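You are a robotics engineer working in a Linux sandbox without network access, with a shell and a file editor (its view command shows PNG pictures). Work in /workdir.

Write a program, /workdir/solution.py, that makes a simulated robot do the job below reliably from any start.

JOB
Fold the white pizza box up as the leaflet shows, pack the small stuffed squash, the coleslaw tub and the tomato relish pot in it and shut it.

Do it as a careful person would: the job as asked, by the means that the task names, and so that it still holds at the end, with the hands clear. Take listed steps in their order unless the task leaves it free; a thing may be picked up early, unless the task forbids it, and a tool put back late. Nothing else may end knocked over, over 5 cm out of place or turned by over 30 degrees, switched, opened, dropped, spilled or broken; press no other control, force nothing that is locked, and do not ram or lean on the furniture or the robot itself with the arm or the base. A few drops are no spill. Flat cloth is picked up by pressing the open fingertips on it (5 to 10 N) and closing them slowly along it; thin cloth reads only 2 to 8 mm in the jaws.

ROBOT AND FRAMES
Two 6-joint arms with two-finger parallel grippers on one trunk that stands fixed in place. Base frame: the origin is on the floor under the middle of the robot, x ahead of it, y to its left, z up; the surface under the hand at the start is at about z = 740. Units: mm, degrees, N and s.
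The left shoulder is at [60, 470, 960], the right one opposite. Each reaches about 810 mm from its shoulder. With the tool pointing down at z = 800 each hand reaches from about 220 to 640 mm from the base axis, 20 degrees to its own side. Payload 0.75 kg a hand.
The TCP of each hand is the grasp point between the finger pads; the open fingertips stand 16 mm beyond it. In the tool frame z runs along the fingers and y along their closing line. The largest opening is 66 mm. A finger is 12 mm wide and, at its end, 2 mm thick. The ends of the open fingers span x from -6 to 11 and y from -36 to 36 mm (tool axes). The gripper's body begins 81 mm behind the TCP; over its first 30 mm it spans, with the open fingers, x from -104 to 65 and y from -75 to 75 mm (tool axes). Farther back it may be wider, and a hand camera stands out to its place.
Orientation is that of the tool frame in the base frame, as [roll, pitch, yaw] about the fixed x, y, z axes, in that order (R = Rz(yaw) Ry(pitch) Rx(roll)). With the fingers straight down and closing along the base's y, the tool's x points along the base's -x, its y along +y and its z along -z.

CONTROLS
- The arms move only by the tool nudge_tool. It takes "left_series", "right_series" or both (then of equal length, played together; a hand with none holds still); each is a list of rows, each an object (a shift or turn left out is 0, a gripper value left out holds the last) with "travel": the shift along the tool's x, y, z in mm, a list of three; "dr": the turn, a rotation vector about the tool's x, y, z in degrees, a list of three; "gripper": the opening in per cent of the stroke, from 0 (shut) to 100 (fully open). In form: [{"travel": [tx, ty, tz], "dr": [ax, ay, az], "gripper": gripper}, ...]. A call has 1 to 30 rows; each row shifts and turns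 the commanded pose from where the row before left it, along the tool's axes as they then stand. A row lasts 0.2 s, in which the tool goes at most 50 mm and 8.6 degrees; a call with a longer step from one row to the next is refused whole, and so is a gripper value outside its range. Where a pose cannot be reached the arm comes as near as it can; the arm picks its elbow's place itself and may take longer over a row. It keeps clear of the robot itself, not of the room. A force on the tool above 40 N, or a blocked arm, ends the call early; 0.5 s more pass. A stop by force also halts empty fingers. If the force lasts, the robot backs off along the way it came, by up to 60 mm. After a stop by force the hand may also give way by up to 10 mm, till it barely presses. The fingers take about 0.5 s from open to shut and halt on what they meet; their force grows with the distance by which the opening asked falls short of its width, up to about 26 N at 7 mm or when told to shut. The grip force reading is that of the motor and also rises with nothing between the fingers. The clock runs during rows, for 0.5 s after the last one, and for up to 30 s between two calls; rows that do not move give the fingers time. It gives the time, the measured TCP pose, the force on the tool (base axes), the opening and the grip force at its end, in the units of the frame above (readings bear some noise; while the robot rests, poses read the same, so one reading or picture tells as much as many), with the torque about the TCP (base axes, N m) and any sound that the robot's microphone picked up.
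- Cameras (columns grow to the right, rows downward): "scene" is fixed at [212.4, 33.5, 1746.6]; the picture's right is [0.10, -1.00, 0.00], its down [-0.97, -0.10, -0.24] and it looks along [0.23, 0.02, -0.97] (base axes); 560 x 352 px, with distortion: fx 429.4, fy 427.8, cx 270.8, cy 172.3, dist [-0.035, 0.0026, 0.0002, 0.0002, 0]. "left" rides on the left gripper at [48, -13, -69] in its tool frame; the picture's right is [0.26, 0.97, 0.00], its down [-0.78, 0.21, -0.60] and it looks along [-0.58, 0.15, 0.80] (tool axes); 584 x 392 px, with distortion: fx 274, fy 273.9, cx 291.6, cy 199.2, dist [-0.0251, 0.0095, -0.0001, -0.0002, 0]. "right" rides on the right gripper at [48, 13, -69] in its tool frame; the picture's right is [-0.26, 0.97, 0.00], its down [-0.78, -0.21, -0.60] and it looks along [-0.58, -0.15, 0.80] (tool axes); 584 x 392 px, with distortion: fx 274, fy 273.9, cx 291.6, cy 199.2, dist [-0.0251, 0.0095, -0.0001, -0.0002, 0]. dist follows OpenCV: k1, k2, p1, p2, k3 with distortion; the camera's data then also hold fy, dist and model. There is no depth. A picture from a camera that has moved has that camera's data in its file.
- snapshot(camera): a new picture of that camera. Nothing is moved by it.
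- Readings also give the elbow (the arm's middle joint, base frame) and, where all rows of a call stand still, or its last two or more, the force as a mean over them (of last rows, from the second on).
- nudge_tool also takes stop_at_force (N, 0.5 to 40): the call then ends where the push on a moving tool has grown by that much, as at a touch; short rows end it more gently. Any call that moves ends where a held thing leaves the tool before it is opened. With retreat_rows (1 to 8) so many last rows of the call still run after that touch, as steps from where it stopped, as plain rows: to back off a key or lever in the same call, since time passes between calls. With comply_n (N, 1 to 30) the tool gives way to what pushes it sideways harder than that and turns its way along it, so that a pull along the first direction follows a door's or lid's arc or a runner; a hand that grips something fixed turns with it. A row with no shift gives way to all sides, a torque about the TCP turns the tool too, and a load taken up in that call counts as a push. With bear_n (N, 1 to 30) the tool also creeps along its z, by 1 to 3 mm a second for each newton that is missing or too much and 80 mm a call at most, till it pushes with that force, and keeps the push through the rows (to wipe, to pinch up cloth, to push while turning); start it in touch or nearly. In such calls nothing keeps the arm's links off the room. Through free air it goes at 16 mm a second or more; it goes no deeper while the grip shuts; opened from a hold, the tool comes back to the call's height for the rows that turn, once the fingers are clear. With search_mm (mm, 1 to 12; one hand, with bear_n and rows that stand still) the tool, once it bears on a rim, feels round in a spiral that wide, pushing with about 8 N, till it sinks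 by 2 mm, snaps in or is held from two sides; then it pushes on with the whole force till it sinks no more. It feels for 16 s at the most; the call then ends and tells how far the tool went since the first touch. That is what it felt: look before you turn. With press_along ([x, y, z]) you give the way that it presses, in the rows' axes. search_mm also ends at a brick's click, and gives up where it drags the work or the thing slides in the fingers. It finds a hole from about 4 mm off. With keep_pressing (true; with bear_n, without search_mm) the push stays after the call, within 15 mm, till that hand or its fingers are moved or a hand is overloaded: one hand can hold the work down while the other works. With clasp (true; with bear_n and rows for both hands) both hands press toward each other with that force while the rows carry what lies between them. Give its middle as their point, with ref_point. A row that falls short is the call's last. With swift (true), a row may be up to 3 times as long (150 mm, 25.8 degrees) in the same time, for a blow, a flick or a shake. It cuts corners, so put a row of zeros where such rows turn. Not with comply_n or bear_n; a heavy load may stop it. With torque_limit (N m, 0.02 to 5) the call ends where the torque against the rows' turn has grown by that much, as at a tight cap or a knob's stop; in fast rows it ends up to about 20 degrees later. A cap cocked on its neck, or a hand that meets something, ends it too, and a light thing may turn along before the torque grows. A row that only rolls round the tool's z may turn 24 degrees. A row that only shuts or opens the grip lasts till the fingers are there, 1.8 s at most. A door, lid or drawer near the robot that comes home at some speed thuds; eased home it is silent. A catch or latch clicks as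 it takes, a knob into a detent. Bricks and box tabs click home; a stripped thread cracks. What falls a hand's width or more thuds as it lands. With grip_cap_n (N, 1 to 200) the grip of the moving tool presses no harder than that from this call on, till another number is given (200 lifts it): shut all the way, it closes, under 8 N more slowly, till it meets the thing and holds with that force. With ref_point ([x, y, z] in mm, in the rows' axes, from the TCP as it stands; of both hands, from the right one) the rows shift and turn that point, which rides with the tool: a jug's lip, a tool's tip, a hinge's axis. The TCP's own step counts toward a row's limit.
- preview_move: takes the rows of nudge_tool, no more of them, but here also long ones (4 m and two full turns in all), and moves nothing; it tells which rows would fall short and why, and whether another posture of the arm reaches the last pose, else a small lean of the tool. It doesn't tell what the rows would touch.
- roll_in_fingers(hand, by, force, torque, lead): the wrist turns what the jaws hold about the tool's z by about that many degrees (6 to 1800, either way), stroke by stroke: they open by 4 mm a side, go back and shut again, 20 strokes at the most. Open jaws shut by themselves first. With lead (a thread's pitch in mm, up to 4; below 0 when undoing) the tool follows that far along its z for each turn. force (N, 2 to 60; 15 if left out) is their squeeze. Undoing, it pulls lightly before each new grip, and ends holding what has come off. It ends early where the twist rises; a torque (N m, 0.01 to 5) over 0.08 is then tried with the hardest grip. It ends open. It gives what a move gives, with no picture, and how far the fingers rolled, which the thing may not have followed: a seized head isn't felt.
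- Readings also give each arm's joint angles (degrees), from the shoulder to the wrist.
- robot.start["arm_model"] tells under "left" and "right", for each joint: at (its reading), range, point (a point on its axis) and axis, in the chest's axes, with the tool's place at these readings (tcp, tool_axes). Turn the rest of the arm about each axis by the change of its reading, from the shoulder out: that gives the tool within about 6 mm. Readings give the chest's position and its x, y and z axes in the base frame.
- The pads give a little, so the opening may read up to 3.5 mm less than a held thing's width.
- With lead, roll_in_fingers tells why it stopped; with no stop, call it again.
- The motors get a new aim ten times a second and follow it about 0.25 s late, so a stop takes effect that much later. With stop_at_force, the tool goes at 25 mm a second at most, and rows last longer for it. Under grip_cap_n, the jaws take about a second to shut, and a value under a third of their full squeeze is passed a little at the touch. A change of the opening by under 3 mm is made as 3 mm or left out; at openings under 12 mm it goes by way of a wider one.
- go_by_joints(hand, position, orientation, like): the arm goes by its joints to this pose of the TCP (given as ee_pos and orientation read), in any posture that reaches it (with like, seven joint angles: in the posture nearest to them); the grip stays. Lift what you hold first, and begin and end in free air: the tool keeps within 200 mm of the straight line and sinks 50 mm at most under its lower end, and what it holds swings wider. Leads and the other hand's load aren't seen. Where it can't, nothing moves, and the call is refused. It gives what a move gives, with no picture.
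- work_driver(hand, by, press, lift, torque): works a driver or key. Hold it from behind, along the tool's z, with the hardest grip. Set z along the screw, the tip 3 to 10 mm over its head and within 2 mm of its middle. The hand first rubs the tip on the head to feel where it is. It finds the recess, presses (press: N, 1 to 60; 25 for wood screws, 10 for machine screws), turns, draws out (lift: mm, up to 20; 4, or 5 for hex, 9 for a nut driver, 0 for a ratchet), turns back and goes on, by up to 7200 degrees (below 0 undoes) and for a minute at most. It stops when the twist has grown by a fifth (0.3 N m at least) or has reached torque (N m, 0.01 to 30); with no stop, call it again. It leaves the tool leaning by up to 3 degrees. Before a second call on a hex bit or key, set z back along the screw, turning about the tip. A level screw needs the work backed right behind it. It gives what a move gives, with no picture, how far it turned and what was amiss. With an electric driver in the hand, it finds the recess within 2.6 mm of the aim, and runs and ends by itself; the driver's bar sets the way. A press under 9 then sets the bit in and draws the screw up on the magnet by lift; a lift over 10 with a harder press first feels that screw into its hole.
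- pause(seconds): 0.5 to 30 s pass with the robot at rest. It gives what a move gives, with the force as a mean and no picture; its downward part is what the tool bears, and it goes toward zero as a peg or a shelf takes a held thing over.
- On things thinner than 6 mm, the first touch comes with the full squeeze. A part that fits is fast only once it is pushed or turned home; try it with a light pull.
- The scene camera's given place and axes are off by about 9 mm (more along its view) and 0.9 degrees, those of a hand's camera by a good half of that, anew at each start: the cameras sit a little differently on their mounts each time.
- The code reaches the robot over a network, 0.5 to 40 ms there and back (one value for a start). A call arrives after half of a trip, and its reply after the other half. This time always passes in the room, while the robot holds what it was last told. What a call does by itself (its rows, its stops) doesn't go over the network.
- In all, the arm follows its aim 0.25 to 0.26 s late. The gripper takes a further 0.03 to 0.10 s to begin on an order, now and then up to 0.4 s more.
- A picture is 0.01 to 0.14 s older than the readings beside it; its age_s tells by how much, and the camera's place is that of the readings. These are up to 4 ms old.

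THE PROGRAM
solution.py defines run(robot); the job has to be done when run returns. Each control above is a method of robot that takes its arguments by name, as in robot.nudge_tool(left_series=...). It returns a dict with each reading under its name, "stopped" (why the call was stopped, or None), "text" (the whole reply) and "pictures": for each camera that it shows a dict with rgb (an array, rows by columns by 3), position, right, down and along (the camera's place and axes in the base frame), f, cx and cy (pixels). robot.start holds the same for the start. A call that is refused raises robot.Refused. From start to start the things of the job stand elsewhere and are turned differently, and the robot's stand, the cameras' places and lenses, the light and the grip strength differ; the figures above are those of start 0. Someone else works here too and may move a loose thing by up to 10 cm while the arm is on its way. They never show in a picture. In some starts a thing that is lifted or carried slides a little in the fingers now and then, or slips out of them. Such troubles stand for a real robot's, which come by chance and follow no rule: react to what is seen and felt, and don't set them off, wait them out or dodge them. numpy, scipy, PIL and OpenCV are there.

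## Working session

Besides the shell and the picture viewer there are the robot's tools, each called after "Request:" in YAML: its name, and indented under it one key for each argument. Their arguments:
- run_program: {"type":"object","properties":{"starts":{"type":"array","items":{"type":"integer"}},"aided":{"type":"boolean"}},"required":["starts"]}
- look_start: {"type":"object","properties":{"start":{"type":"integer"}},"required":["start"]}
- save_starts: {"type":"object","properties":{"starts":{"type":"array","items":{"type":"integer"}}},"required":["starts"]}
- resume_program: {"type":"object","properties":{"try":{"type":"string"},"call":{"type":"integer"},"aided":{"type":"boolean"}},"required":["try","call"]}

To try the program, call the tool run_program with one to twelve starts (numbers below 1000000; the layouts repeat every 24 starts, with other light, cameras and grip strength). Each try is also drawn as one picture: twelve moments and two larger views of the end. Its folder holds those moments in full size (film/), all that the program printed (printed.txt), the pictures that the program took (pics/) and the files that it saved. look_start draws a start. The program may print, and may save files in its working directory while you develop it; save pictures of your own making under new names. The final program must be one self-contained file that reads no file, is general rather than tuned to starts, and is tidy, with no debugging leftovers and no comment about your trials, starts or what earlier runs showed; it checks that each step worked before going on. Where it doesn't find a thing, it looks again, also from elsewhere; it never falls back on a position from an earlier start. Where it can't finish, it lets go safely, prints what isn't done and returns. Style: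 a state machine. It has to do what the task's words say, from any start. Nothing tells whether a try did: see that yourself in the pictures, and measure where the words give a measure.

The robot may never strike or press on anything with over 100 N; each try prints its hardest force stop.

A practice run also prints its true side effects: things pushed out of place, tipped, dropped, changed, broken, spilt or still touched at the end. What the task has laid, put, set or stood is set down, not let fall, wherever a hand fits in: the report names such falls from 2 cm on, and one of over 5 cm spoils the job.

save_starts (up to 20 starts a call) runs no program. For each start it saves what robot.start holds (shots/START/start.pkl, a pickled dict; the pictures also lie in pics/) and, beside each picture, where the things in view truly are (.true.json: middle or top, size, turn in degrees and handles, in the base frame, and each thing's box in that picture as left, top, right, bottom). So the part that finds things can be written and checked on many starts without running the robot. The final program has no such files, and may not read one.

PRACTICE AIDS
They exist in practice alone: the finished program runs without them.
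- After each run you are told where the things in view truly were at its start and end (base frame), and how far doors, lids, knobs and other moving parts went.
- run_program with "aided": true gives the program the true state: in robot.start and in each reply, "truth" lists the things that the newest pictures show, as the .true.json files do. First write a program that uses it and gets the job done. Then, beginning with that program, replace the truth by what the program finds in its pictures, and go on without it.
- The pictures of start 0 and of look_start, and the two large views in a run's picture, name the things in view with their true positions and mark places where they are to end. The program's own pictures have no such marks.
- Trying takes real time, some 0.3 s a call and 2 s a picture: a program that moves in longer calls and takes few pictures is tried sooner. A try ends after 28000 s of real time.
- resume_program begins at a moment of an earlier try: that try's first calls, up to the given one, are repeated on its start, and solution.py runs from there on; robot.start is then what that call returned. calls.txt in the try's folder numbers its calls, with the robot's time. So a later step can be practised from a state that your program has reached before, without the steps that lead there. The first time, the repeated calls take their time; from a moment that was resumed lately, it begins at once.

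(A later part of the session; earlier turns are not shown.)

```bash
cd /workdir; awk '/== crease_roll/{f=1} /== raise_front/{f=0} f' runs/089_start12/out.txt | cut -c1-210 | head -60; echo; cat dev/p4.py | head -60; cat runs/036*/out.txt | cut -c1-200 | head -50
```

```text
== crease_roll call 192 t 315 cpu 19 angles ns=86 fs=83 nfe=62 ffe=69 nbe=66 fbe=67
 STEP Stroke {'crease': 'wt', 'finger': 1, 'middle': array([15.0, 135.6, 2.8])} margin 50 at [418.9 -303.9] -11 cpu 0.0
   193 travel:406<approach r e [-1.0 1.3 -1.3] tip [13.2 136.9 76.6] F [-3.6 -4.2 0.1] op 65.9/0 box 419,-307 -11
  LOOK 45 right 49 0.85 blur 1.0 moved [-0.3 -0.2] 0.3 err [-0.9 2.8] 0.4 rise -0.3 [0.1 0.2] 0.1s
   195 home_in:384<land r e [1.6 -0.9 -1.5] tip [14.6 128.8 12.2] F [-3.2 -4.3 0.9] op 65.9/0 box 419,-307 -11
   196 home_in:388<land r e [-0.1 0.6 -1.5] tip [13.2 130.2 12.3] F [-2.7 -2.1 0.2] op 65.9/0 box 419,-307 -11
   197 rock:1328<land r e [-0.5 0.0 -0.5] tip [12.7 129.7 7.1] F [4.7 4.2 19.3] op 65.9/0 box 419,-307 -11
   198 rock:1330<land r e [-2.9 -1.9 -1.2] tip [11.9 128.2 1.8] F [4.5 6.6 12.8] op 65.1/0 box 418,-307 -11
  LOOK 46 right 25 0.82 blur 0.7 moved [-0.9 -0.6] -0.1 err [-0.9 2.4] 0.3 rise -0.2 [-0.0 0.3] 0.1s
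   200 land:1319<carry_out r e [-3.2 -2.4 -0.0] tip [10.7 127.5 2.6] F [0.8 4.8 25.5] op 64.4/0 box 418,-308 -11
   201 bend:1345<carry_out r e [-2.9 -2.2 -0.2] tip [11.7 128.3 2.7] F [1.1 5.0 23.5] op 62.4/12 box 417,-309 -11
   202 bend:1346<carry_out r e [-3.1 -1.7 -0.3] tip [11.5 128.1 2.6] F [4.4 7.6 20.8] op 61.6/10 wt=7 iw=7 box 417,-309 -11
   203 bend:1346<carry_out r e [-2.8 -1.8 0.2] tip [11.7 128.1 3.1] F [2.9 5.8 23.4] op 60.8/10 wt=14 iw=14 box 417,-309 -11
   204 bend:1346<carry_out r e [-3.4 -1.3 -0.1] tip [10.8 131.3 3.6] F [5.9 10.2 17.9] op 56.2/9 wt=21 iw=18 box 417,-310 -11
   205 straighten:1375<carry_out r e [-3.3 -0.7 -0.1] tip [11.2 132.1 2.4] F [-3.4 -3.7 23.3] op 65.5/0 wt=5 iw=2 box 416,-311 -11
   206 withdraw:1158<carry_out r e [-2.8 -1.7 -8.8] tip [8.4 124.2 79.1] F [-0.7 0.2 -2.4] op 65.5/0 box 420,-309 -11
  LOOK 47 right 60 0.87 blur 0.9 moved [2.3 -2.1] 0.1 err [-0.9 1.9] 0.4 rise -0.3 [0.1 -0.1] nfe 62(61)~5.0 ffe 69(68)~0.4 wt 5(5)~3.9 iw 1(2)~4.3 0.5s
== crease_roll call 207 t 332 cpu 20 angles ns=86 fs=85 nfe=62 ffe=69 nbe=66 fbe=67 wt=5
 STEP Stroke {'crease': 'wt', 'finger': 1, 'middle': array([15.0, 135.6, 2.8])} margin 49 at [419.4 -307.0] -11 cpu 0.0
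   208 travel:406<approach r e [0.6 0.3 1.4] tip [13.8 134.5 79.2] F [-3.5 -3.9 0.5] op 65.5/0 box 420,-309 -11
  LOOK 48 right 50 0.85 blur 0.9 moved [0.0 0.4] -0.0 err [-0.9 2.2] 0.4 rise -0.1 [0.2 -0.1] nfe 62(61)~5.0 wt 4(5)~2.7 iw 1(2)~3.0 0.3s
   210 home_in:384<land r e [-0.7 1.3 0.2] tip [12.5 130.0 13.8] F [-4.1 -4.5 0.3] op 65.5/0 box 420,-309 -11
   211 home_in:388<land r e [0.7 1.2 -0.6] tip [13.9 129.8 13.5] F [-3.3 -5.9 0.8] op 65.5/0 box 420,-309 -11
   212 rock:1328<land r e [1.6 2.0 -0.1] tip [14.7 130.7 7.5] F [3.8 4.6 21.0] op 65.5/0 box 420,-309 -11
   213 rock:1330<land r e [-0.7 -0.4 -0.8] tip [13.0 128.4 2.2] F [6.2 8.2 12.5] op 64.7/0 box 420,-309 -11
  LOOK 49 right 27 0.79 blur 0.7 moved [0.7 -0.2] -0.3 err [-0.2 2.1] 0.1 rise 0.1 [-0.5 0.2] fs 87(83)~1.5 nfe 62(61)~5.0 iw 2(2)~2.1 0.2s
   215 land:1319<carry_out r e [-1.8 -0.8 -0.0] tip [14.1 129.6 2.9] F [-0.4 4.9 26.9] op 64.0/0 box 419,-310 -11
   216 bend:1345<carry_out r e [-2.0 -0.5 -0.1] tip [13.8 129.5 2.9] F [3.1 9.2 24.5] op 60.8/10 box 419,-310 -11
   217 bend:1346<carry_out r e [-2.2 -0.8 0.3] tip [13.6 128.4 3.2] F [1.1 5.5 22.4] op 60.1/11 wt=12 iw=9 box 419,-310 -11
   218 bend:1346<carry_out r e [-1.7 -1.4 0.1] tip [13.9 128.1 3.1] F [2.0 4.0 24.4] op 58.9/10 wt=19 iw=15 box 419,-310 -11
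   219 bend:1346<carry_out r e [-1.6 -0.1 0.2] tip [14.0 130.6 3.8] F [3.2 7.2 19.5] op 55.4/7 wt=24 iw=22 box 419,-310 -11
   220 straighten:1375<carry_out r e [-1.1 0.3 0.2] tip [13.5 131.1 3.0] F [-3.0 -1.9 21.7] op 65.5/0 wt=6 iw=4 box 419,-311 -11
   221 withdraw:1158<carry_out r e [-0.4 -1.8 -5.6] tip [11.9 123.0 82.5] F [0.7 0.2 -3.0] op 65.9/0 box 422,-310 -11
  LOOK 50 right 59 0.88 blur 0.9 moved [2.1 -0.2] 0.2 err [-0.3 2.5] 0.4 rise -0.8 [0.4 -0.1] nfe 62(61)~5.0 ffe 69(68)~0.4 wt 7(6)~3.9 iw 2(4)~4.2 0.6s
== crease_roll call 222 t 350 cpu 22 angles ns=86 fs=85 nfe=62 ffe=69 nbe=66 fbe=66 wt=7
 STEP Stroke {'crease': 'wt', 'finger': 1, 'middle': array([15.0, 135.6, 2.8])} margin 50 at [422.2 -307.5] -11 cpu 0.0
   223 travel:406<approach r e [0.8 -0.9 0.5] tip [14.7 133.2 78.3] F [-3.2 -3.5 0.8] op 65.9/0 box 422,-310 -11
  LOOK 51 right 52 0.85 blur 0.9 moved [0.1 -0.1] 0.0 err [-0.2 2.4] 0.4 rise 0.2 [0.0 -0.1] nfe 62(61)~5.0 wt 7(6)~2.7 iw 2(4)~3.0 0.4s
   225 home_in:384<land r e [3.5 4.1 5.1] tip [17.6 132.2 13.8] F [1.2 1.0 1.3] op 65.9/0 box 422,-310 -11
   226 home_in:388<land r e [-1.9 -4.5 -6.5] tip [11.9 124.5 2.5] F [2.5 2.7 3.7] op 65.9/1 box 422,-311 -11
   227 home_in:388<land r e [-3.1 -5.4 -5.2] tip [11.3 124.6 4.0] F [-1.9 -3.0 -0.6] op 65.9/0 box 421,-312 -11
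   228 touch:1173<land r e [-1.6 -4.2 -1.0] tip [13.0 125.9 2.1] F [-1.3 -1.9 21.4] op 65.9/0 box 421,-312 -11
  LOOK 52 right 30 0.88 blur 0.7 moved [-1.1 -1.6] -0.1 err [-0.7 2.9] 0.3 rise -0.2 [-0.1 0.4] nfe 62(61)~5.0 iw 3(5)~2.0 0.2s
   230 land:1319<carry_out r e [-1.2 -0.9 -0.2] tip [12.6 125.5 2.7] F [5.5 9.9 27.7] op 64.7/0 box 421,-312 -11
   231 bend:1345<carry_out r e [-1.3 -0.6 -0.1] tip [12.5 125.4 2.8] F [7.3 10.0 20.4] op 64.4/10 box 421,-312 -11
   232 bend:1346<carry_out r e [-4.0 -4.0 -0.2] tip [13.2 125.3 2.8] F [2.7 4.1 21.4] op 63.2/11 wt=13 iw=11 box 419,-316 -10
   233 bend:1346<carry_out r e [-3.5 -4.4 0.6] tip [13.7 125.3 3.5] F [2.9 3.6 23.0] op 61.6/11 wt=19 iw=18 box 419,-316 -10
   234 bend:1346<carry_out r e [-4.3 -2.2 -0.6] tip [13.5 131.0 3.4] F [2.3 4.9 23.7] op 55.4/7 wt=24 iw=23 box 418,-317 -10
   235 straighten:1375<carry_out r e [-3.5 0.2 0.0] tip [13.8 131.5 2.7] F [-4.9 -4.7 27.2] op 65.9/0 wt=8 iw=8 box 418,-317 -10
   236 withdraw:1158<carry_out r e [-3.0 -3.0 -10.1] tip [10.9 122.3 78.1] F [1.1 0.1 -2.4] op 65.9/0 box 422,-316 -10
  LOOK 53 right 56 0.86 blur 0.9 moved [1.6 -4.4] 0.8 err [-0.8 2.2] 0.1 rise -0.3 [0.0 -0.1] nfe 62(61)~5.0 ffe 69(68)~0.4 wt 12(8)~3.9 iw 3(8)~4.3 0.6s
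== crease_roll call 237 t 372 cpu 23 angles ns=86 fs=85 nfe=62 ffe=69 nbe=66 fbe=66 wt=12
 STEP Stroke {'crease': 'wt', 'finger': 1, 'middle': array([15.0, 135.6, 2.8])} margin 50 at [421.6 -313.7] -10 cpu 0.0
   238 travel:406<approach r e [-0.2 0.2 -0.5] tip [14.0 132.9 77.2] F [-3.9 -4.6 -0.5] op 65.9/0 box 422,-316 -10
  LOOK 54 right 45 0.83 blur 1.0 moved [0.0 -0.0] -0.1 err [-0.8 2.2] 0.0 rise 0.2 [0.1 -0.1] nfe 62(61)~5.0 wt 11(8)~2.7 iw 3(8)~3.1 0.3s
   240 home_in:384<land r e [3.5 1.8 2.7] tip [17.6 128.6 11.4] F [1.2 1.7 1.1] op 65.9/0 box 422,-316 -10
   241 home_in:388<land r e [-0.3 -2.7 -3.6] tip [13.9 123.9 5.4] F [2.1 1.3 -0.1] op 65.9/0 box 422,-316 -10
   242 home_in:388<land r e [-1.7 -3.3 -3.7] tip [12.5 123.2 5.5] F [-1.6 -1.4 0.7] op 65.9/0 box 422,-316 -10
   243 touch:1173<land r e [-1.4 -2.1 -0.4] tip [13.1 124.6 2.5] F [1.8 1.0 21.1] op 65.9/0 box 422,-316 -10
  LOOK 55 right 28 0.83 blur 0.7 moved [-0.7 -0.0] -0.2 err [-1.5 2.1] -0.2 rise -0.1 [-0.2 0.2] nfe 62(61)~5.0 iw 3(8)~2.2 0.2s

def sind(a): return np.sin(np.radians(a))
def cosd(a): return np.cos(np.radians(a))
class Fold:
    def __init__(s,b,cr,out,d,side=None,soft=10,V=28,H=0,top=47,cap=10):
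        s.b=b; s.cr=cr; s.out=out; s.ax=np.cross(out,Z); s.d=d; s.soft=soft; s.V=V; s.H=H; s.top=top; s.cap=cap; s.a=0; s.hold=0
        s.side=side or pick(b,[lambda f,t=t:rv(s.ax*t)@frame(-Z,out*f) for t in(0,top)],cr); s.R=frame(-Z,out*s.side)
    def W(s,tau,w,V=None,up=0,H=0,g=None,a=None):
        V=s.V if V is None else V; A=s.cr-s.out*(s.a if a is None else a)+Z*(1.4+up)
        return at(A,rv(s.ax*tau)@s.R,w,-s.side,-Z*V-s.out*H,g)
    def span(s,phi,tau):
        """opening with the flap's edge on the outer finger"""
        h=s.d*sind(phi-tau)-s.a*sind(tau); return s.a*cosd(tau)+s.d*cosd(phi-tau)-.1*h+1.4*abs(sind(phi-tau))
    def stuck(s,rest,tau): return tau+np.degrees(np.arcsin(min(1,(s.a*sind(tau)+s.d*sind(rest))/s.d)))
    def far(s,rest): return 66-s.d*cosd(rest)+.1*s.d*sind(rest)-(4 if rest<5 else 1)
    def land(s,a,tau,o=0):
        s.a=a; b=s.b
        travel(b,s.W(tau,66,0,80,a=a-o)); b.go(right=[s.W(tau,66,0,10,a=a-o),s.W(tau,66,0,6)],free=True,turn=8)
        b.go(right=[s.W(tau,66,0),s.W(tau,66)],tag='load')
    def shift(s,a,tau=0):
        s.b.go(right=[s.W(tau,66,0),s.W(tau,66,0,6),s.W(tau,66,0,6,a=a)],free=True); s.a=a
        s.b.go(right=[s.W(tau,66,0),s.W(tau,66)],tag='load')
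    def follow(s,slip=0):
        s.cr=s.cr+s.out*((s.b.R.tip(-s.side)-s.cr)@s.out+s.a-slip)
    def stroke(s,rest,goal,slack=11):
        b=s.b; top=s.top if rest>5 else s.top-3; t0=0 if rest>5 else -2.3; ts=np.linspace(t0,top,10); slides=s.stuck(rest,top)>top+42
        path=[(t,s.span(min(goal,s.stuck(rest,t),t+max(45,rest+(goal-top-rest)*t/top)),t)) for t in ts]
        b.go(right=[s.W(*path[0],H=s.H,g=path[0][1]-slack)]*3,grip_cap_n=s.cap,tag='grip')
        b.go(right=[s.W(t,w-2,H=s.H,g=w-slack) for t,w in path[1:]],tag='stroke')
        phi=s.stuck(rest,top)
        if slides and goal>100:
            w=s.span(goal,top); b.go(right=[s.W(top,x,H=s.H) for x in np.linspace(b.R.op,w,5)[1:]]+[s.W(top,w,H=s.H)],tag='close',grip_cap_n=14)
            ph=np.arange(top,top+100.); phi=ph[np.argmin(abs(s.span(ph,top)-b.R.op))]
        if s.hold: b.pause(s.hold)
        w=b.R.op
        b.go(right=[s.W(top,w,22,g=w+4)]+[s.W(t,66-max(0,62-w)*max(0,t/top)**(1.4 if rest>5 else 4),20) for t in np.linspace(top,0,7)[1:-1]]+[s.W(0,66,18)],turn=8,tag='back %.0f'%phi)
        return phi
    def arc(s,phi,r):
        x,z=s.a+r*cosd(phi)+2.4*sind(phi),r*sind(phi)-2.4*cosd(phi)-1.4
        return min(s.top,np.degrees(np.arctan2(z,x))),np.hypot(x,z)
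    def sweep(s,goal,r=28,hold=2):
        b=s.b; pts=[(15,62),(28,54)]+[s.arc(p,r) for p in np.linspace(110,goal,6)]
        b.go(right=[s.W(t,w,26,H=s.H) for t,w in pts],tag='sweep',grip_cap_n=200); b.pause(hold)
        b.go(right=[s.W(t,min(66,w+3),18) for t,w in pts[-2::-1]]+[s.W(3,66,14)],turn=8,tag='back')
    def leave(s):
        s.b.go(right=[s.W(3,66,0),s.W(3,66,0,5,a=s.a-6),s.W(3,66,0,80,a=s.a-6)],turn=8,tag='left',free=True)
    def ratchet(s,goal,rest=0):
        s.land(s.far(rest),-2.3 if rest<5 else 0,0 if rest<5 else 8)
        for i in range(6):
            phi=s.stroke(rest,goal); rest=.56*(phi-s.soft); s.follow(6)
            if phi>goal-12: break
            s.shift(s.far(rest))
        return rest
def lock(b,al,de,X=-10,r=42):
    C,B=box(b); out=B@[0,1,0]; ax=np.cross(out,Z); R=frame(-Z,out)
    y0=86.6+49*cosd(al)+r*cosd(de)+2.4*sind(de); z0=1.4+49*sind(al)+r*sind(de)-2.4*cosd(de)
    def W(y,z,tau,w,V=0,g=None): return at(C+B@[X,y,z],rv(ax*tau)@R,w,-1,-Z*V,g)
    travel(b,W(y0+6,z0+35,-35,66)); b.go(right=[W(y0+4,z0+5,-35,66)],free=True,tag='pre')
    b.go(right=[W(y0,z0,-35,66,1),W(y0-10,z0-4,-35,60,2)],step=6,tag='1',grip_cap_n=200)
    b.go(right=[W(72,68,-35,44,4)],step=6,tag='2')
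    b.go(right=[W(60,60,-28,40,6)],step=6,tag='3')
load r e [-0.8 -0.2 -0.5] tips [424.0 -42.3 739.8] [415.0 -107.1 742.2] F [5.9 6.9 27.6] op 65.5 0.0 rfe=72 lfe=72 rs=77 ls=81 rbe=65 lbe=70 box 408,-234,741 -8 0
grip r e [-1.1 0.1 -0.3] tips [423.2 -44.9 740.0] [414.7 -107.9 742.4] F [7.5 12.0 22.1] op 63.6 9.2 box 407,-235,742 -8 0
stroke r e [-8.6 -1.3 -3.5] tips [412.4 -69.2 778.7] [407.1 -106.6 741.6] F [3.4 7.0 14.2] op 53.0 4.7 iw=12 wt=38 box 406,-242,741 -8 0
back 52 r e [-3.2 -1.0 -1.0] tips [421.5 -43.3 741.3] [412.6 -108.2 742.3] F [3.5 5.6 12.7] op 65.5 0.0 iw=0 wt=16 box 405,-243,742 -8 0
load r e [-0.6 -2.8 -0.6] tips [422.8 -56.2 742.3] [413.7 -121.4 742.0] F [7.6 8.9 23.0] op 65.9 0.1 box 405,-244,742 -8 0
grip r e [-0.9 -3.3 -0.6] tips [422.2 -57.2 742.2] [413.4 -122.1 742.2] F [4.9 8.0 20.6] op 65.5 9.0 box 405,-244,742 -7 0
stroke r e [-9.3 -3.2 -2.7] tips [410.2 -84.5 777.5] [404.6 -120.6 741.9] F [3.4 7.5 15.7] op 51.1 7.3 iw=12 wt=54 box 403,-254,742 -7 0
back 77 r e [-4.0 -4.4 -1.2] tips [419.7 -58.6 741.2] [409.5 -122.5 742.1] F [-5.6 -5.6 19.9] op 64.7 2.3 iw=1 wt=26 box 402,-258,742 -6 0
load r e [-2.4 -3.1 -0.7] tips [418.6 -71.6 742.0] [410.0 -134.2 742.2] F [5.4 4.1 21.3] op 63.2 0.1 box 402,-258,742 -6 0
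grip r e [-2.6 -4.8 -0.8] tips [418.1 -75.2 741.8] [410.0 -134.4 742.3] F [5.6 7.2 23.9] op 59.7 0.7 box 402,-258,741 -6 0
stroke r e [-7.8 -6.0 -3.8] tips [408.2 -110.1 767.5] [404.5 -136.0 741.8] F [1.2 1.6 16.4] op 36.7 0.1 iw=13 wt=87 box 402,-262,741 -6 0
close r e [-7.4 -2.7 -2.6] tips [405.9 -126.1 749.4] [404.6 -134.6 740.8] F [1.5 3.3 14.9] op 12.1 0.0 iw=11 wt=116 lfe=74 rfe=74 box 402,-262,741 -6 0
back 137 r e [-1.7 -6.6 -1.1] tips [419.8 -74.6 741.3] [409.8 -138.3 742.2] F [-3.3 -5.4 18.2] op 64.4 1.3 iw=3 wt=61 lfe=72 rfe=72 box 401,-265,742 -6 0
load r e [-0.3 -3.5 -0.4] tips [416.8 -101.0 742.3] [407.8 -165.8 742.4] F [4.5 3.2 23.0] op 65.5 0.0 box 401,-265,742 -6 0
sweep r e [-2.9 -2.7 6.1] tips [407.6 -146.7 752.9] [404.7 -167.4 748.3] F [-6.5 -4.5 28.6] op 21.4 13.5 iw=-1 wt=143 lfe=85 rfe=85 box 398,-268,742 -5 0
pause box 398,-268,742 -5 0
back r e [-0.9 -7.0 -0.8] tips [416.6 -104.4 745.3] [406.6 -169.5 742.2] F [-3.5 -4.4 16.8] op 65.9 1.3 iw=3 wt=81 lfe=72 rfe=72 box 398,-269,742 -5 0
left r e [-2.1 0.9 -0.3] tips [415.9 -90.7 826.0] [406.6 -155.4 822.4] F [-0.1 0.0 -3.4] op 65.5 0.0 box 398,-268,742 -5 0
```

```bash
cd /workdir; for s in 9 18 0 12; do echo "--- $s"; awk '/== crease_roll/{f=1} /== raise_front/{f=0} f' runs/089_start$s/out.txt | grep -E "bend|straighten|sweep|STEP" | sed -E 's/ r e \[[^]]*\]//; s/ box .*//; s/<carry_out//; s/ +/ /g; s/STEP.*finger.: (-?1).*array\(\[(-?[0-9]+).*/STEP f\1 x\2/; s/tip \[[^ ]* ([^ ]*) [^]]*\] F \[[^]]*\]/\1/; s/:[0-9]+//; s/straighten/S/; s/bend//; s/^ [0-9]+//' | tr '\n' ';' | sed 's/STEP/\nSTEP/g'; echo; done
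```

```text
--- 9
 
STEP f1 x15;  128.1 op 62.6/12;  127.6 op 61.8/11 wt=7 iw=7;  127.2 op 61.0/11 wt=14 iw=14;  133.1 op 54.5/7 wt=24; S 133.7 op 65.6/0 wt=6 iw=-1; 
STEP f1 x15;  127.8 op 62.6/10;  127.2 op 61.8/10 wt=14 iw=5;  127.0 op 60.5/10 wt=22 iw=11;  132.1 op 55.1/7 wt=30 iw=14; S 132.9 op 65.6/0 wt=9 iw=-1; 
STEP f1 x15;  125.7 op 63.7/11;  125.2 op 62.9/11 wt=17 iw=4;  124.9 op 61.3/11 wt=25 iw=10;  132.0 op 54.3/8 wt=33 iw=13; S 132.8 op 65.3/0 wt=12 iw=-1; 
STEP f1 x15;  125.1 op 64.0/9;  124.9 op 62.6/8 wt=25 iw=7;  127.2 op 57.5/5 wt=38 iw=13;  136.9 op 49.4/7 wt=49; S 137.8 op 64.8/0 wt=19 iw=-0; 
STEP f1 x15;  122.6 op 64.5/9;  122.1 op 61.8/8 wt=34 iw=6;  127.3 op 53.5/7 wt=48 iw=11;  136.4 op 47.0/3 wt=58; S 137.6 op 64.8/0 wt=24 iw=-0; 
STEP f1 x15;  119.8 op 64.5/9;  124.5 op 57.2/9 wt=40 iw=6;  125.5 op 52.1/6 wt=56 iw=11;  135.0 op 45.1/4 wt=66; S 135.7 op 64.8/0 wt=31 iw=0; 
STEP f1 x15;  117.6 op 63.7/9;  116.7 op 58.3/8 wt=50 iw=6;  119.1 op 45.6/2 wt=74 iw=11;  119.4 op 35.4/0 wt=99;  119.8 op 11.6/0 nfe=83 ffe=83 wt=132 iw=8; S 120.4 op 64.8/0 nfe=71 ffe=69 wt=73 iw=1;
--- 18
 
STEP f1 x15;  127.9 op 62.0/9;  128.2 op 61.2/10 wt=7 iw=7;  127.6 op 60.5/10 wt=14 iw=13;  130.6 op 55.8/8 wt=24 iw=15; S 131.9 op 65.9/0 wt=6 iw=-0; 
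STEP f1 x15;  126.4 op 63.2/11;  126.0 op 62.4/11 wt=14 iw=6;  126.0 op 60.8/11 wt=21 iw=12;  133.3 op 53.0/8 wt=28 iw=15; S 134.3 op 65.9/0 wt=10 iw=1; 
STEP f1 x15;  123.9 op 64.7/10;  123.1 op 63.2/10 wt=22 iw=10;  133.0 op 53.4/7 wt=32 iw=14;  136.4 op 49.5/11 wt=41 iw=19; S 137.2 op 65.1/0 wt=15 iw=3; 
STEP f1 x15;  120.9 op 65.1/11;  120.5 op 62.8/10 wt=28 iw=11;  120.8 op 58.1/8 wt=42 iw=18;  137.9 op 46.4/0 iw=21; S 137.8 op 65.5/0 wt=18 iw=7; 
STEP f1 x15;  120.2 op 63.2/11;  120.7 op 59.3/9 wt=33 iw=14;  125.0 op 51.9/7 wt=45 iw=21;  133.0 op 45.2/3 wt=52 iw=26; S 134.3 op 65.1/0 wt=24 iw=9; 
STEP f1 x15;  117.3 op 62.4/10;  117.5 op 53.0/5 wt=43 iw=19;  117.6 op 45.2/0 wt=62 iw=24;  117.7 op 37.8/0 wt=86 iw=22;  117.6 op 11.7/3 fs=81 nfe=85 ffe=85 wt=127 iw=18; S 118.9 op 65.9/0 nfe=72 ffe=71 wt=72 iw=10;
--- 0
 
STEP f1 x-10;  129.5 op 62.2/13;  129.5 op 61.6/11 wt=7 iw=6;  129.6 op 60.5/12 wt=14 iw=14;  134.7 op 54.6/6 wt=23; S 134.8 op 65.8/0 wt=5 iw=-0; 
STEP f1 x-10;  128.8 op 62.4/10;  128.5 op 61.7/12 wt=13 iw=6;  128.5 op 60.5/12 wt=20 iw=13;  134.1 op 54.9/6 wt=28 iw=15; S 133.9 op 65.6/0 wt=8 iw=1; 
STEP f1 x-10;  128.6 op 62.7/10;  128.3 op 62.0/11 wt=16 iw=6;  128.1 op 60.6/11 wt=23 iw=12;  137.9 op 51.6/4 wt=27 iw=14; S 138.4 op 65.6/0 wt=9 iw=1; 
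STEP f1 x-10;  129.1 op 61.8/10;  129.3 op 60.4/10 wt=20 iw=10;  139.0 op 50.3/5 wt=29 iw=14;  138.3 op 49.8/9 iw=30; S 139.7 op 65.4/0 wt=10 iw=9; 
STEP f1 x-10;  125.4 op 62.5/10;  124.8 op 60.0/10 wt=21 iw=20;  131.6 op 52.1/5 wt=30 iw=28;  136.3 op 47.7/4 wt=33 iw=40; S 136.5 op 65.4/0 wt=12 iw=15; 
STEP f1 x-10;  121.5 op 63.5/10;  126.1 op 54.7/5 wt=22 iw=30;  126.9 op 50.5/4 wt=33 iw=38;  129.4 op 43.8/0 iw=57; S 130.7 op 65.5/0 wt=11 iw=21; 
STEP f1 x-10;  120.9 op 53.3/1 wt=17 iw=29;  120.7 op 49.2/0 wt=26 iw=43;  120.0 op 45.1/0 wt=33 iw=55;  119.7 op 40.4/0 wt=38 iw=67; S 121.0 op 65.9/0 wt=17 iw=32; 
STEP f1 x-10;  113.2 op 52.3/0 wt=20 iw=39;  113.0 op 44.3/0 wt=31 iw=54;  112.6 op 32.9/0 wt=41 iw=70;  113.8 op 14.9/2 nfe=85 ffe=85 wt=70 iw=90;  113.7 op 16.4/0 nfe=83 ffe=83 wt=67 iw=89; S 116.0 op 65.5/0 ns=84 nfe=62 ffe=70 wt=36 iw=50;
--- 12
 
STEP f1 x15;  128.3 op 62.4/12;  128.1 op 61.6/10 wt=7 iw=7;  128.1 op 60.8/10 wt=14 iw=14;  131.3 op 56.2/9 wt=21 iw=18; S 132.1 op 65.5/0 wt=5 iw=2; 
STEP f1 x15;  129.5 op 60.8/10;  128.4 op 60.1/11 wt=12 iw=9;  128.1 op 58.9/10 wt=19 iw=15;  130.6 op 55.4/7 wt=24 iw=22; S 131.1 op 65.5/0 wt=6 iw=4; 
STEP f1 x15;  125.4 op 64.4/10;  125.3 op 63.2/11 wt=13 iw=11;  125.3 op 61.6/11 wt=19 iw=18;  131.0 op 55.4/7 wt=24 iw=23; S 131.5 op 65.9/0 wt=8 iw=8; 
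STEP f1 x15;  124.3 op 63.2/10;  125.1 op 61.2/9 wt=18 iw=18;  129.5 op 53.8/7 wt=26 iw=29;  136.6 op 48.0/6 iw=40; S 138.3 op 65.1/0 wt=10 iw=15; 
STEP f1 x15;  123.3 op 61.6/11;  122.2 op 58.1/9 wt=18 iw=30;  123.3 op 52.3/5 wt=26 iw=43;  128.6 op 54.6/0 wt=18 iw=45; S 134.9 op 65.1/0 wt=12 iw=27; 
STEP f1 x15;  117.9 op 53.8/1 wt=14 iw=34;  117.4 op 49.5/0 wt=22 iw=48;  116.9 op 45.2/0 wt=28 iw=61;  116.1 op 35.9/0 iw=85;  116.4 op 11.3/1 nfe=81 ffe=81 wt=26 iw=136; S 117.1 op 65.9/0 ns=85 nfe=61 ffe=68 wt=13 iw=76;
```

```bash
cd /workdir; for s in 9 18; do echo "--- $s"; awk '/== raise_front/{f=1} /== lock_front/{f=0} f' runs/089_start$s/out.txt | grep -E "bend|straighten|sweep|STEP|LOOK" | sed -E 's/ r e \[[^]]*\]//; s/ box .*//; s/<carry_out//; s/ +/ /g; s/STEP.*finger.: (-?1).*array\(\[(-?[0-9]+).*/STEP f\1 x\2/; s/tip \[[^ ]* ([^ ]*) [^]]*\] F \[[^]]*\]/\1/; s/:[0-9]+//; s/straighten/S/; s/bend(<bend)?//; s/^ [0-9]+//; s/LOOK ([0-9]+) right ([0-9]+ [0-9.]+) blur.*rise [^]]*\]/L\1 \2/' | tr '\n' ';' | sed 's/STEP/\nSTEP/g'; echo; done; awk '/== lock_front/{f=1} /== square_ears/{f=0} f' runs/089_start18/out.txt | sed -E 's/ +/ /g; s/<carry_out//' | cut -c1-170
```

```text
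--- 9
 
STEP f1 x15; L70 61 0.85 iw 2(1)~2.2 0.1s; L71 26 0.71 0.1s;  79.0 op 59.7/10 wt=81;  78.7 op 58.1/10 fw=14 wt=88;  79.0 op 56.7/11 ns=83 fs=82 ffe=71 fw=28;  84.6 op 51.0/5 ns=80 fs=79 nfe=73 fw=36; S 85.6 op 65.6/0 nfe=71 ffe=69 fw=15 wt=74; L72 67 0.86 ns 87(80)~5.0 fs 79(79)~0.8 nfe 72(71)~5.0 ffe 69(69)~0.5 fw 17(15)~1.3 wt 71(74)~3.4 iw 2(1)~3.8 0.9s; 
STEP f1 x15; L73 67 0.87 ns 87(80)~5.0 nfe 72(71)~5.0 wt 71(74)~2.5 iw 2(1)~2.8 0.5s; L74 27 0.86 ns 87(80)~5.0 nfe 72(71)~5.0 0.3s;  72.0 op 63.2/9;  72.0 op 60.2/10 fw=36;  78.8 op 51.0/6 ns=76 fs=74 nfe=77 ffe=76 fw=53;  88.0 op 44.6/5 nfe=81 ffe=81 fw=64; S 87.7 op 65.1/0 nfe=71 ffe=69 fw=30; L75 68 0.91 ns 87(76)~5.0 fs 74(74)~0.8 nfe 72(71)~5.0 ffe 69(69)~0.6 fw 31(30)~0.8 wt 72(74)~2.9 iw 2(2)~3.4 1.0s; 
STEP f1 x15; L76 69 0.93 ns 87(76)~5.0 nfe 72(71)~5.0 iw 2(2)~2.3 0.3s; L77 14 0.76 ns 87(76)~5.0 nfe 72(71)~5.0 0.3s;  64.2 op 63.5/9 fw=31;  65.4 op 57.5/8 fs=73 nfe=75 ffe=74 fw=51;  64.8 op 49.1/5 nfe=86 ffe=87 fw=73 wt=67;  64.6 op 45.4/0 fs=76 nfe=100 ffe=101 fw=87 wt=59;  66.7 op 48.6/3 ns=77 nfe=89 ffe=90 fw=80;  67.3 op 38.1/0 fs=78 nfe=93 ffe=94 fw=84;  67.3 op 25.9/1 ns=79 fw=86 wt=52 iw=-2;  67.3 op 24.6/0 nfe=90 ffe=90 wt=49; S 66.5 op 65.9/0 fs=79 nfe=77 ffe=77 fbe=68 fw=46 wt=61; L78 69 0.91 ns 87(80)~5.0 fs 79(79)~0.7 nfe 72(77)~5.0 ffe 77(76)~1.0 fw 46(45)~0.8 wt 61(61)~2.8 iw -1(-1)~3.2 0.9s;
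--- 18
 
STEP f1 x15; L69 45 0.72 wt 77(72)~2.2 iw 5(10)~2.5 0.6s; L70 23 0.81 wt 76(72)~1.5 iw 5(10)~1.7 0.1s;  76.2 op 61.2/11 wt=88;  75.9 op 60.1/11 fw=13;  75.9 op 58.9/11 ns=84 fw=27;  77.9 op 55.4/6 ns=81 fs=79 nfe=75 ffe=73 fw=39; S 78.9 op 65.9/0 nfe=72 ffe=71 fw=15 wt=72; L71 71 0.88 ns 86(81)~5.0 fs 79(79)~1.0 nfe 72(72)~5.0 ffe 71(71)~0.4 fw 17(15)~1.4 wt 76(72)~3.4 iw 5(10)~3.8 0.9s; 
STEP f1 x15; L72 63 0.86 ns 86(81)~5.0 nfe 72(72)~5.0 wt 75(72)~2.5 iw 4(10)~2.9 0.5s; L73 14 0.81 ns 86(81)~5.0 nfe 72(72)~5.0 iw 4(10)~2.9 0.2s;  70.6 op 63.2/11;  71.7 op 60.1/10 fw=36;  78.1 op 51.5/5 ns=76 fs=75 nfe=77 ffe=76 fbe=68 fw=52;  85.7 op 45.2/3 nfe=81 ffe=81 fw=63;  86.4 op 48.8/4 nfe=72 ffe=71 fw=39 wt=86;  88.2 op 47.6/14 fw=24 wt=90;  88.9 op 47.6/14 fw=11;  88.7 op 47.6/13 fw=8; S 89.4 op 65.9/1 fw=13 wt=72; L74 72 0.89 ns 86(76)~5.0 fs 76(75)~0.8 nfe 72(72)~5.0 ffe 71(71)~0.5 fw 21(18)~1.2 wt 68(72)~3.4 iw 10(10)~2.8 1.0s; 
STEP f1 x15; L75 65 0.86 ns 86(76)~5.0 nfe 72(72)~5.0 wt 68(72)~2.2 0.5s; LOOK 76 right FAILED;  70.1 op 63.6/11;  75.9 op 54.2/11 fw=38;  80.7 op 48.8/6 ns=75 nfe=76 ffe=76 fw=53;  86.2 op 44.5/0 nfe=82 ffe=82 fw=64 iw=9;  86.6 op 46.8/7 nfe=74 ffe=74 nbe=69 fw=48;  87.7 op 46.4/14 nfe=72 ffe=71 fw=34 wt=74;  88.0 op 46.4/13 fw=20;  88.5 op 46.0/13 fw=18; S 88.5 op 65.9/1 fw=20 wt=72; L77 90 0.93 ns 86(75)~5.0 fs 74(74)~0.8 nfe 72(72)~5.0 ffe 71(71)~0.7 fw 25(23)~1.1 wt 67(72)~3.5 iw 13(9)~2.8 0.8s; 
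STEP f1 x15; L78 84 0.91 ns 86(75)~5.0 nfe 72(72)~5.0 wt 67(72)~2.3 0.4s; LOOK 79 right FAILED;  68.2 op 62.8/10;  68.8 op 57.3/11 ffe=72 fw=46;  75.0 op 48.4/7 fs=74 nfe=80 ffe=80 fw=63 wt=70;  78.8 op 45.6/0 nfe=90 ffe=90 fw=74 wt=66;  79.1 op 47.2/6 nfe=80 ffe=80 fw=62 wt=70;  88.1 op 42.5/14 nfe=72 ffe=71 fw=42 wt=77;  88.4 op 42.5/14 fw=29;  88.8 op 42.5/13 fw=26; S 86.6 op 65.9/0 wt=72; L80 85 0.93 ns 86(74)~5.0 fs 74(74)~0.8 nfe 72(72)~5.0 ffe 72(70)~0.8 fw 28(28)~0.9 wt 67(72)~3.4 iw 15(9)~2.8 0.9s; 
STEP f1 x-10; L81 97 0.92 ns 86(74)~5.0 nfe 72(72)~5.0 wt 67(72)~2.2 iw 15(9)~1.9 0.5s; LOOK 82 right FAILED;  67.1 op 54.2/3 fw=42;  67.0 op 49.1/0 nfe=80 ffe=80 fw=62;  66.9 op 45.6/0 nfe=93 ffe=93 fw=78 wt=62;  66.5 op 45.2/0 ns=77 fs=77 nfe=103 ffe=102 fw=88 wt=56;  69.0 op 46.4/0 nfe=86 ffe=86 fw=78;  69.9 op 35.9/0 nfe=91 ffe=91 fw=81;  70.2 op 23.8/3 nfe=89 ffe=88 fw=83 wt=45 iw=6; S 70.5 op 65.5/0 nfe=74 ffe=75 fw=43 wt=58; L83 54 0.86 ns 86(78)~5.0 fs 77(78)~1.1 nfe 81(74)~1.4 ffe 76(75)~0.8 fw 43(43)~1.1 wt 59(58)~3.6 iw 8(7)~3.2 1.0s;
== lock_front call 389 t 661 cpu 44 angles ns=86 fs=77 nfe=81 ffe=76 nbe=68 fbe=65 fw=43 wt=59 iw=8
 STEP Lock {'x': -10, 'finger': 1} margin 49 at [415.9 -468.1] -16 cpu 0.0
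 390 travel:406<approach r e [-1.7 -0.6 -0.9] tip [-11.8 132.0 113.0] F [-2.4 -1.7 0.2] op 65.5/0 box 417,-469 -16
 LOOK 84 right 61 0.88 blur 2.0 moved [0.4 0.2] 0.1 err [-0.8 0.8] -0.3 rise -0.8 [-0.3 -0.0] ns 89(78)~1.7 nfe 81(74)~2.0 wt 57(58)~2.3 iw 7(7)~2.5 0.5s
 392 home_in:384<push_up r e [1.1 -1.5 1.3] tip [-9.2 121.7 83.1] F [1.0 0.2 1.4] op 65.5/0 box 417,-469 -16
 393 home_in:388<push_up r e [0.3 -1.1 -1.3] tip [-10.1 122.1 80.5] F [-0.1 0.5 1.3] op 65.5/0 box 417,-469 -16
 394 push_up:1494 r e [-1.6 1.3 -2.6] tip [-11.8 86.4 65.4] F [4.2 3.8 -0.9] op 65.5/0 fw=46 wt=87 iw=11 box 410,-492 -16
 395 push_up:1496 r e [-1.7 -3.2 -2.4] tip [-12.2 57.7 50.0] F [3.4 3.9 12.0] op 65.9/1 ns=90 fs=90 nfe=103 ffe=101 fw=70 wt=91 iw=18 box 410,-492 -16
 396 free_ears:1503 r e [-1.7 -2.9 -0.6] tip [-12.8 57.6 50.0] F [-0.4 3.5 5.2] op 46.8/5 nfe=100 ffe=98 box 409,-498 -16
 397 free_ears:1505 r e [-0.8 -6.1 -1.4] tip [-11.9 60.0 48.5] F [-2.8 -1.2 16.2] op 39.8/0 nfe=95 ffe=91 fw=72 wt=88 iw=22 box 408,-500 -16
 398 free_ears:1508 r e [-1.6 -5.7 -0.4] tip [-10.1 97.5 48.6] F [-3.0 5.6 22.4] op 40.6/2 nfe=89 ffe=89 fw=75 wt=94 iw=10 box 405,-505 -16
 399 free_ears:1509 r e [-1.6 -5.2 0.6] tip [-10.2 93.5 49.6] F [-4.5 4.9 24.8] op 35.5/0 fw=79 box 405,-505 -16
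 400 free_ears:1510 r e [-1.2 -6.4 0.7] tip [-10.1 92.1 49.4] F [-1.5 0.8 15.0] op 35.9/2 fw=81 wt=89 iw=21 box 405,-505 -16
 401 roll_over:1517 r e [-0.4 -9.5 -7.4] tip [-11.3 53.3 33.3] F [-1.9 -1.1 5.8] op 47.6/0 fw=85 wt=83 iw=42 box 404,-511 -16
 402 roll_over:1524 r e [-4.4 -3.8 -9.3] tip [-13.2 49.0 25.4] F [0.1 0.5 4.0] op 41.0/3 fw=88 wt=96 iw=32 box 402,-512 -16
 403 roll_over:1524 r e [-4.4 -4.0 -7.9] tip [-13.4 53.1 22.0] F [0.2 1.1 6.3] op 36.3/2 iw=39 box 402,-513 -16
 404 roll_over:1524 r e [-2.9 -5.4 -7.7] tip [-11.5 58.2 17.8] F [-2.1 1.0 6.1] op 30.8/6 iw=49 box 401,-515 -16
 STOP stopped in row 2 (right hand): the held thing left the tool; the commanded pose is now the measured one
 405 roll_over:1524 r e [0.0 0.0 0.0] tip [-12.5 62.6 14.6] F [-0.4 0.2 0.0] op 26.9/4 iw=56 box 400,-516 -17
 406 roll_over:1524 r e [-4.2 -3.7 -4.7] tip [-11.3 67.4 14.4] F [3.9 -0.2 1.9] op 22.2/17 iw=62 box 400,-514 -16
 407 roll_over:1524 r e [-4.1 -5.7 -2.8] tip [-11.9 66.9 14.3] F [0.3 -1.5 3.9] op 22.2/27 box 401,-513 -16
 408 seat:1531 r e [-0.6 -1.7 0.4] tip [-12.3 88.0 20.8] F [0.1 0.4 -1.4] op 21.8/27 iw=64 box 405,-510 -17 z744 t1
 409 seat:1531 r e [0.8 0.7 2.3] tip [-12.4 87.5 22.4] F [2.3 1.6 2.3] op 14.8/28 fw=90 wt=74 iw=95 box 406,-511 -17 z743 t1
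 410 seat:1531 r e [0.4 -0.2 0.9] tip [-11.4 87.9 20.7] F [4.1 1.0 -0.3] op 8.6/26 iw=105 box 405,-515 -16
 411 seat:1534 r e [0.6 -0.5 6.1] tip [-11.1 87.7 19.1] F [-11.9 -4.4 20.8] op 8.6/26 wt=78 iw=102 box 405,-515 -16
 heard: click, click
 412 carry_out:1473<step r e [-1.1 -0.6 0.7] tip [-12.9 91.2 19.7] F [2.6 1.2 -2.7] op 30.4/0 wt=82 iw=98 box 405,-515 -16
 413 withdraw:1158 r e [-0.2 -0.3 0.4] tip [-11.6 91.4 110.4] F [4.3 2.0 0.0] op 65.9/0 box 405,-515 -16
 LOOK 85 right 58 0.84 blur 1.2 moved [-0.0 0.7] -0.1 err [-2.2 -0.3] -0.4 rise 1.9 [0.3 0.2] 0.1s
== lock_front call 414 t 708 cpu 45 angles ns=90 fs=89 nfe=89 ffe=89 nbe=69 fbe=65 fw=90 wt=82 iw=96
```

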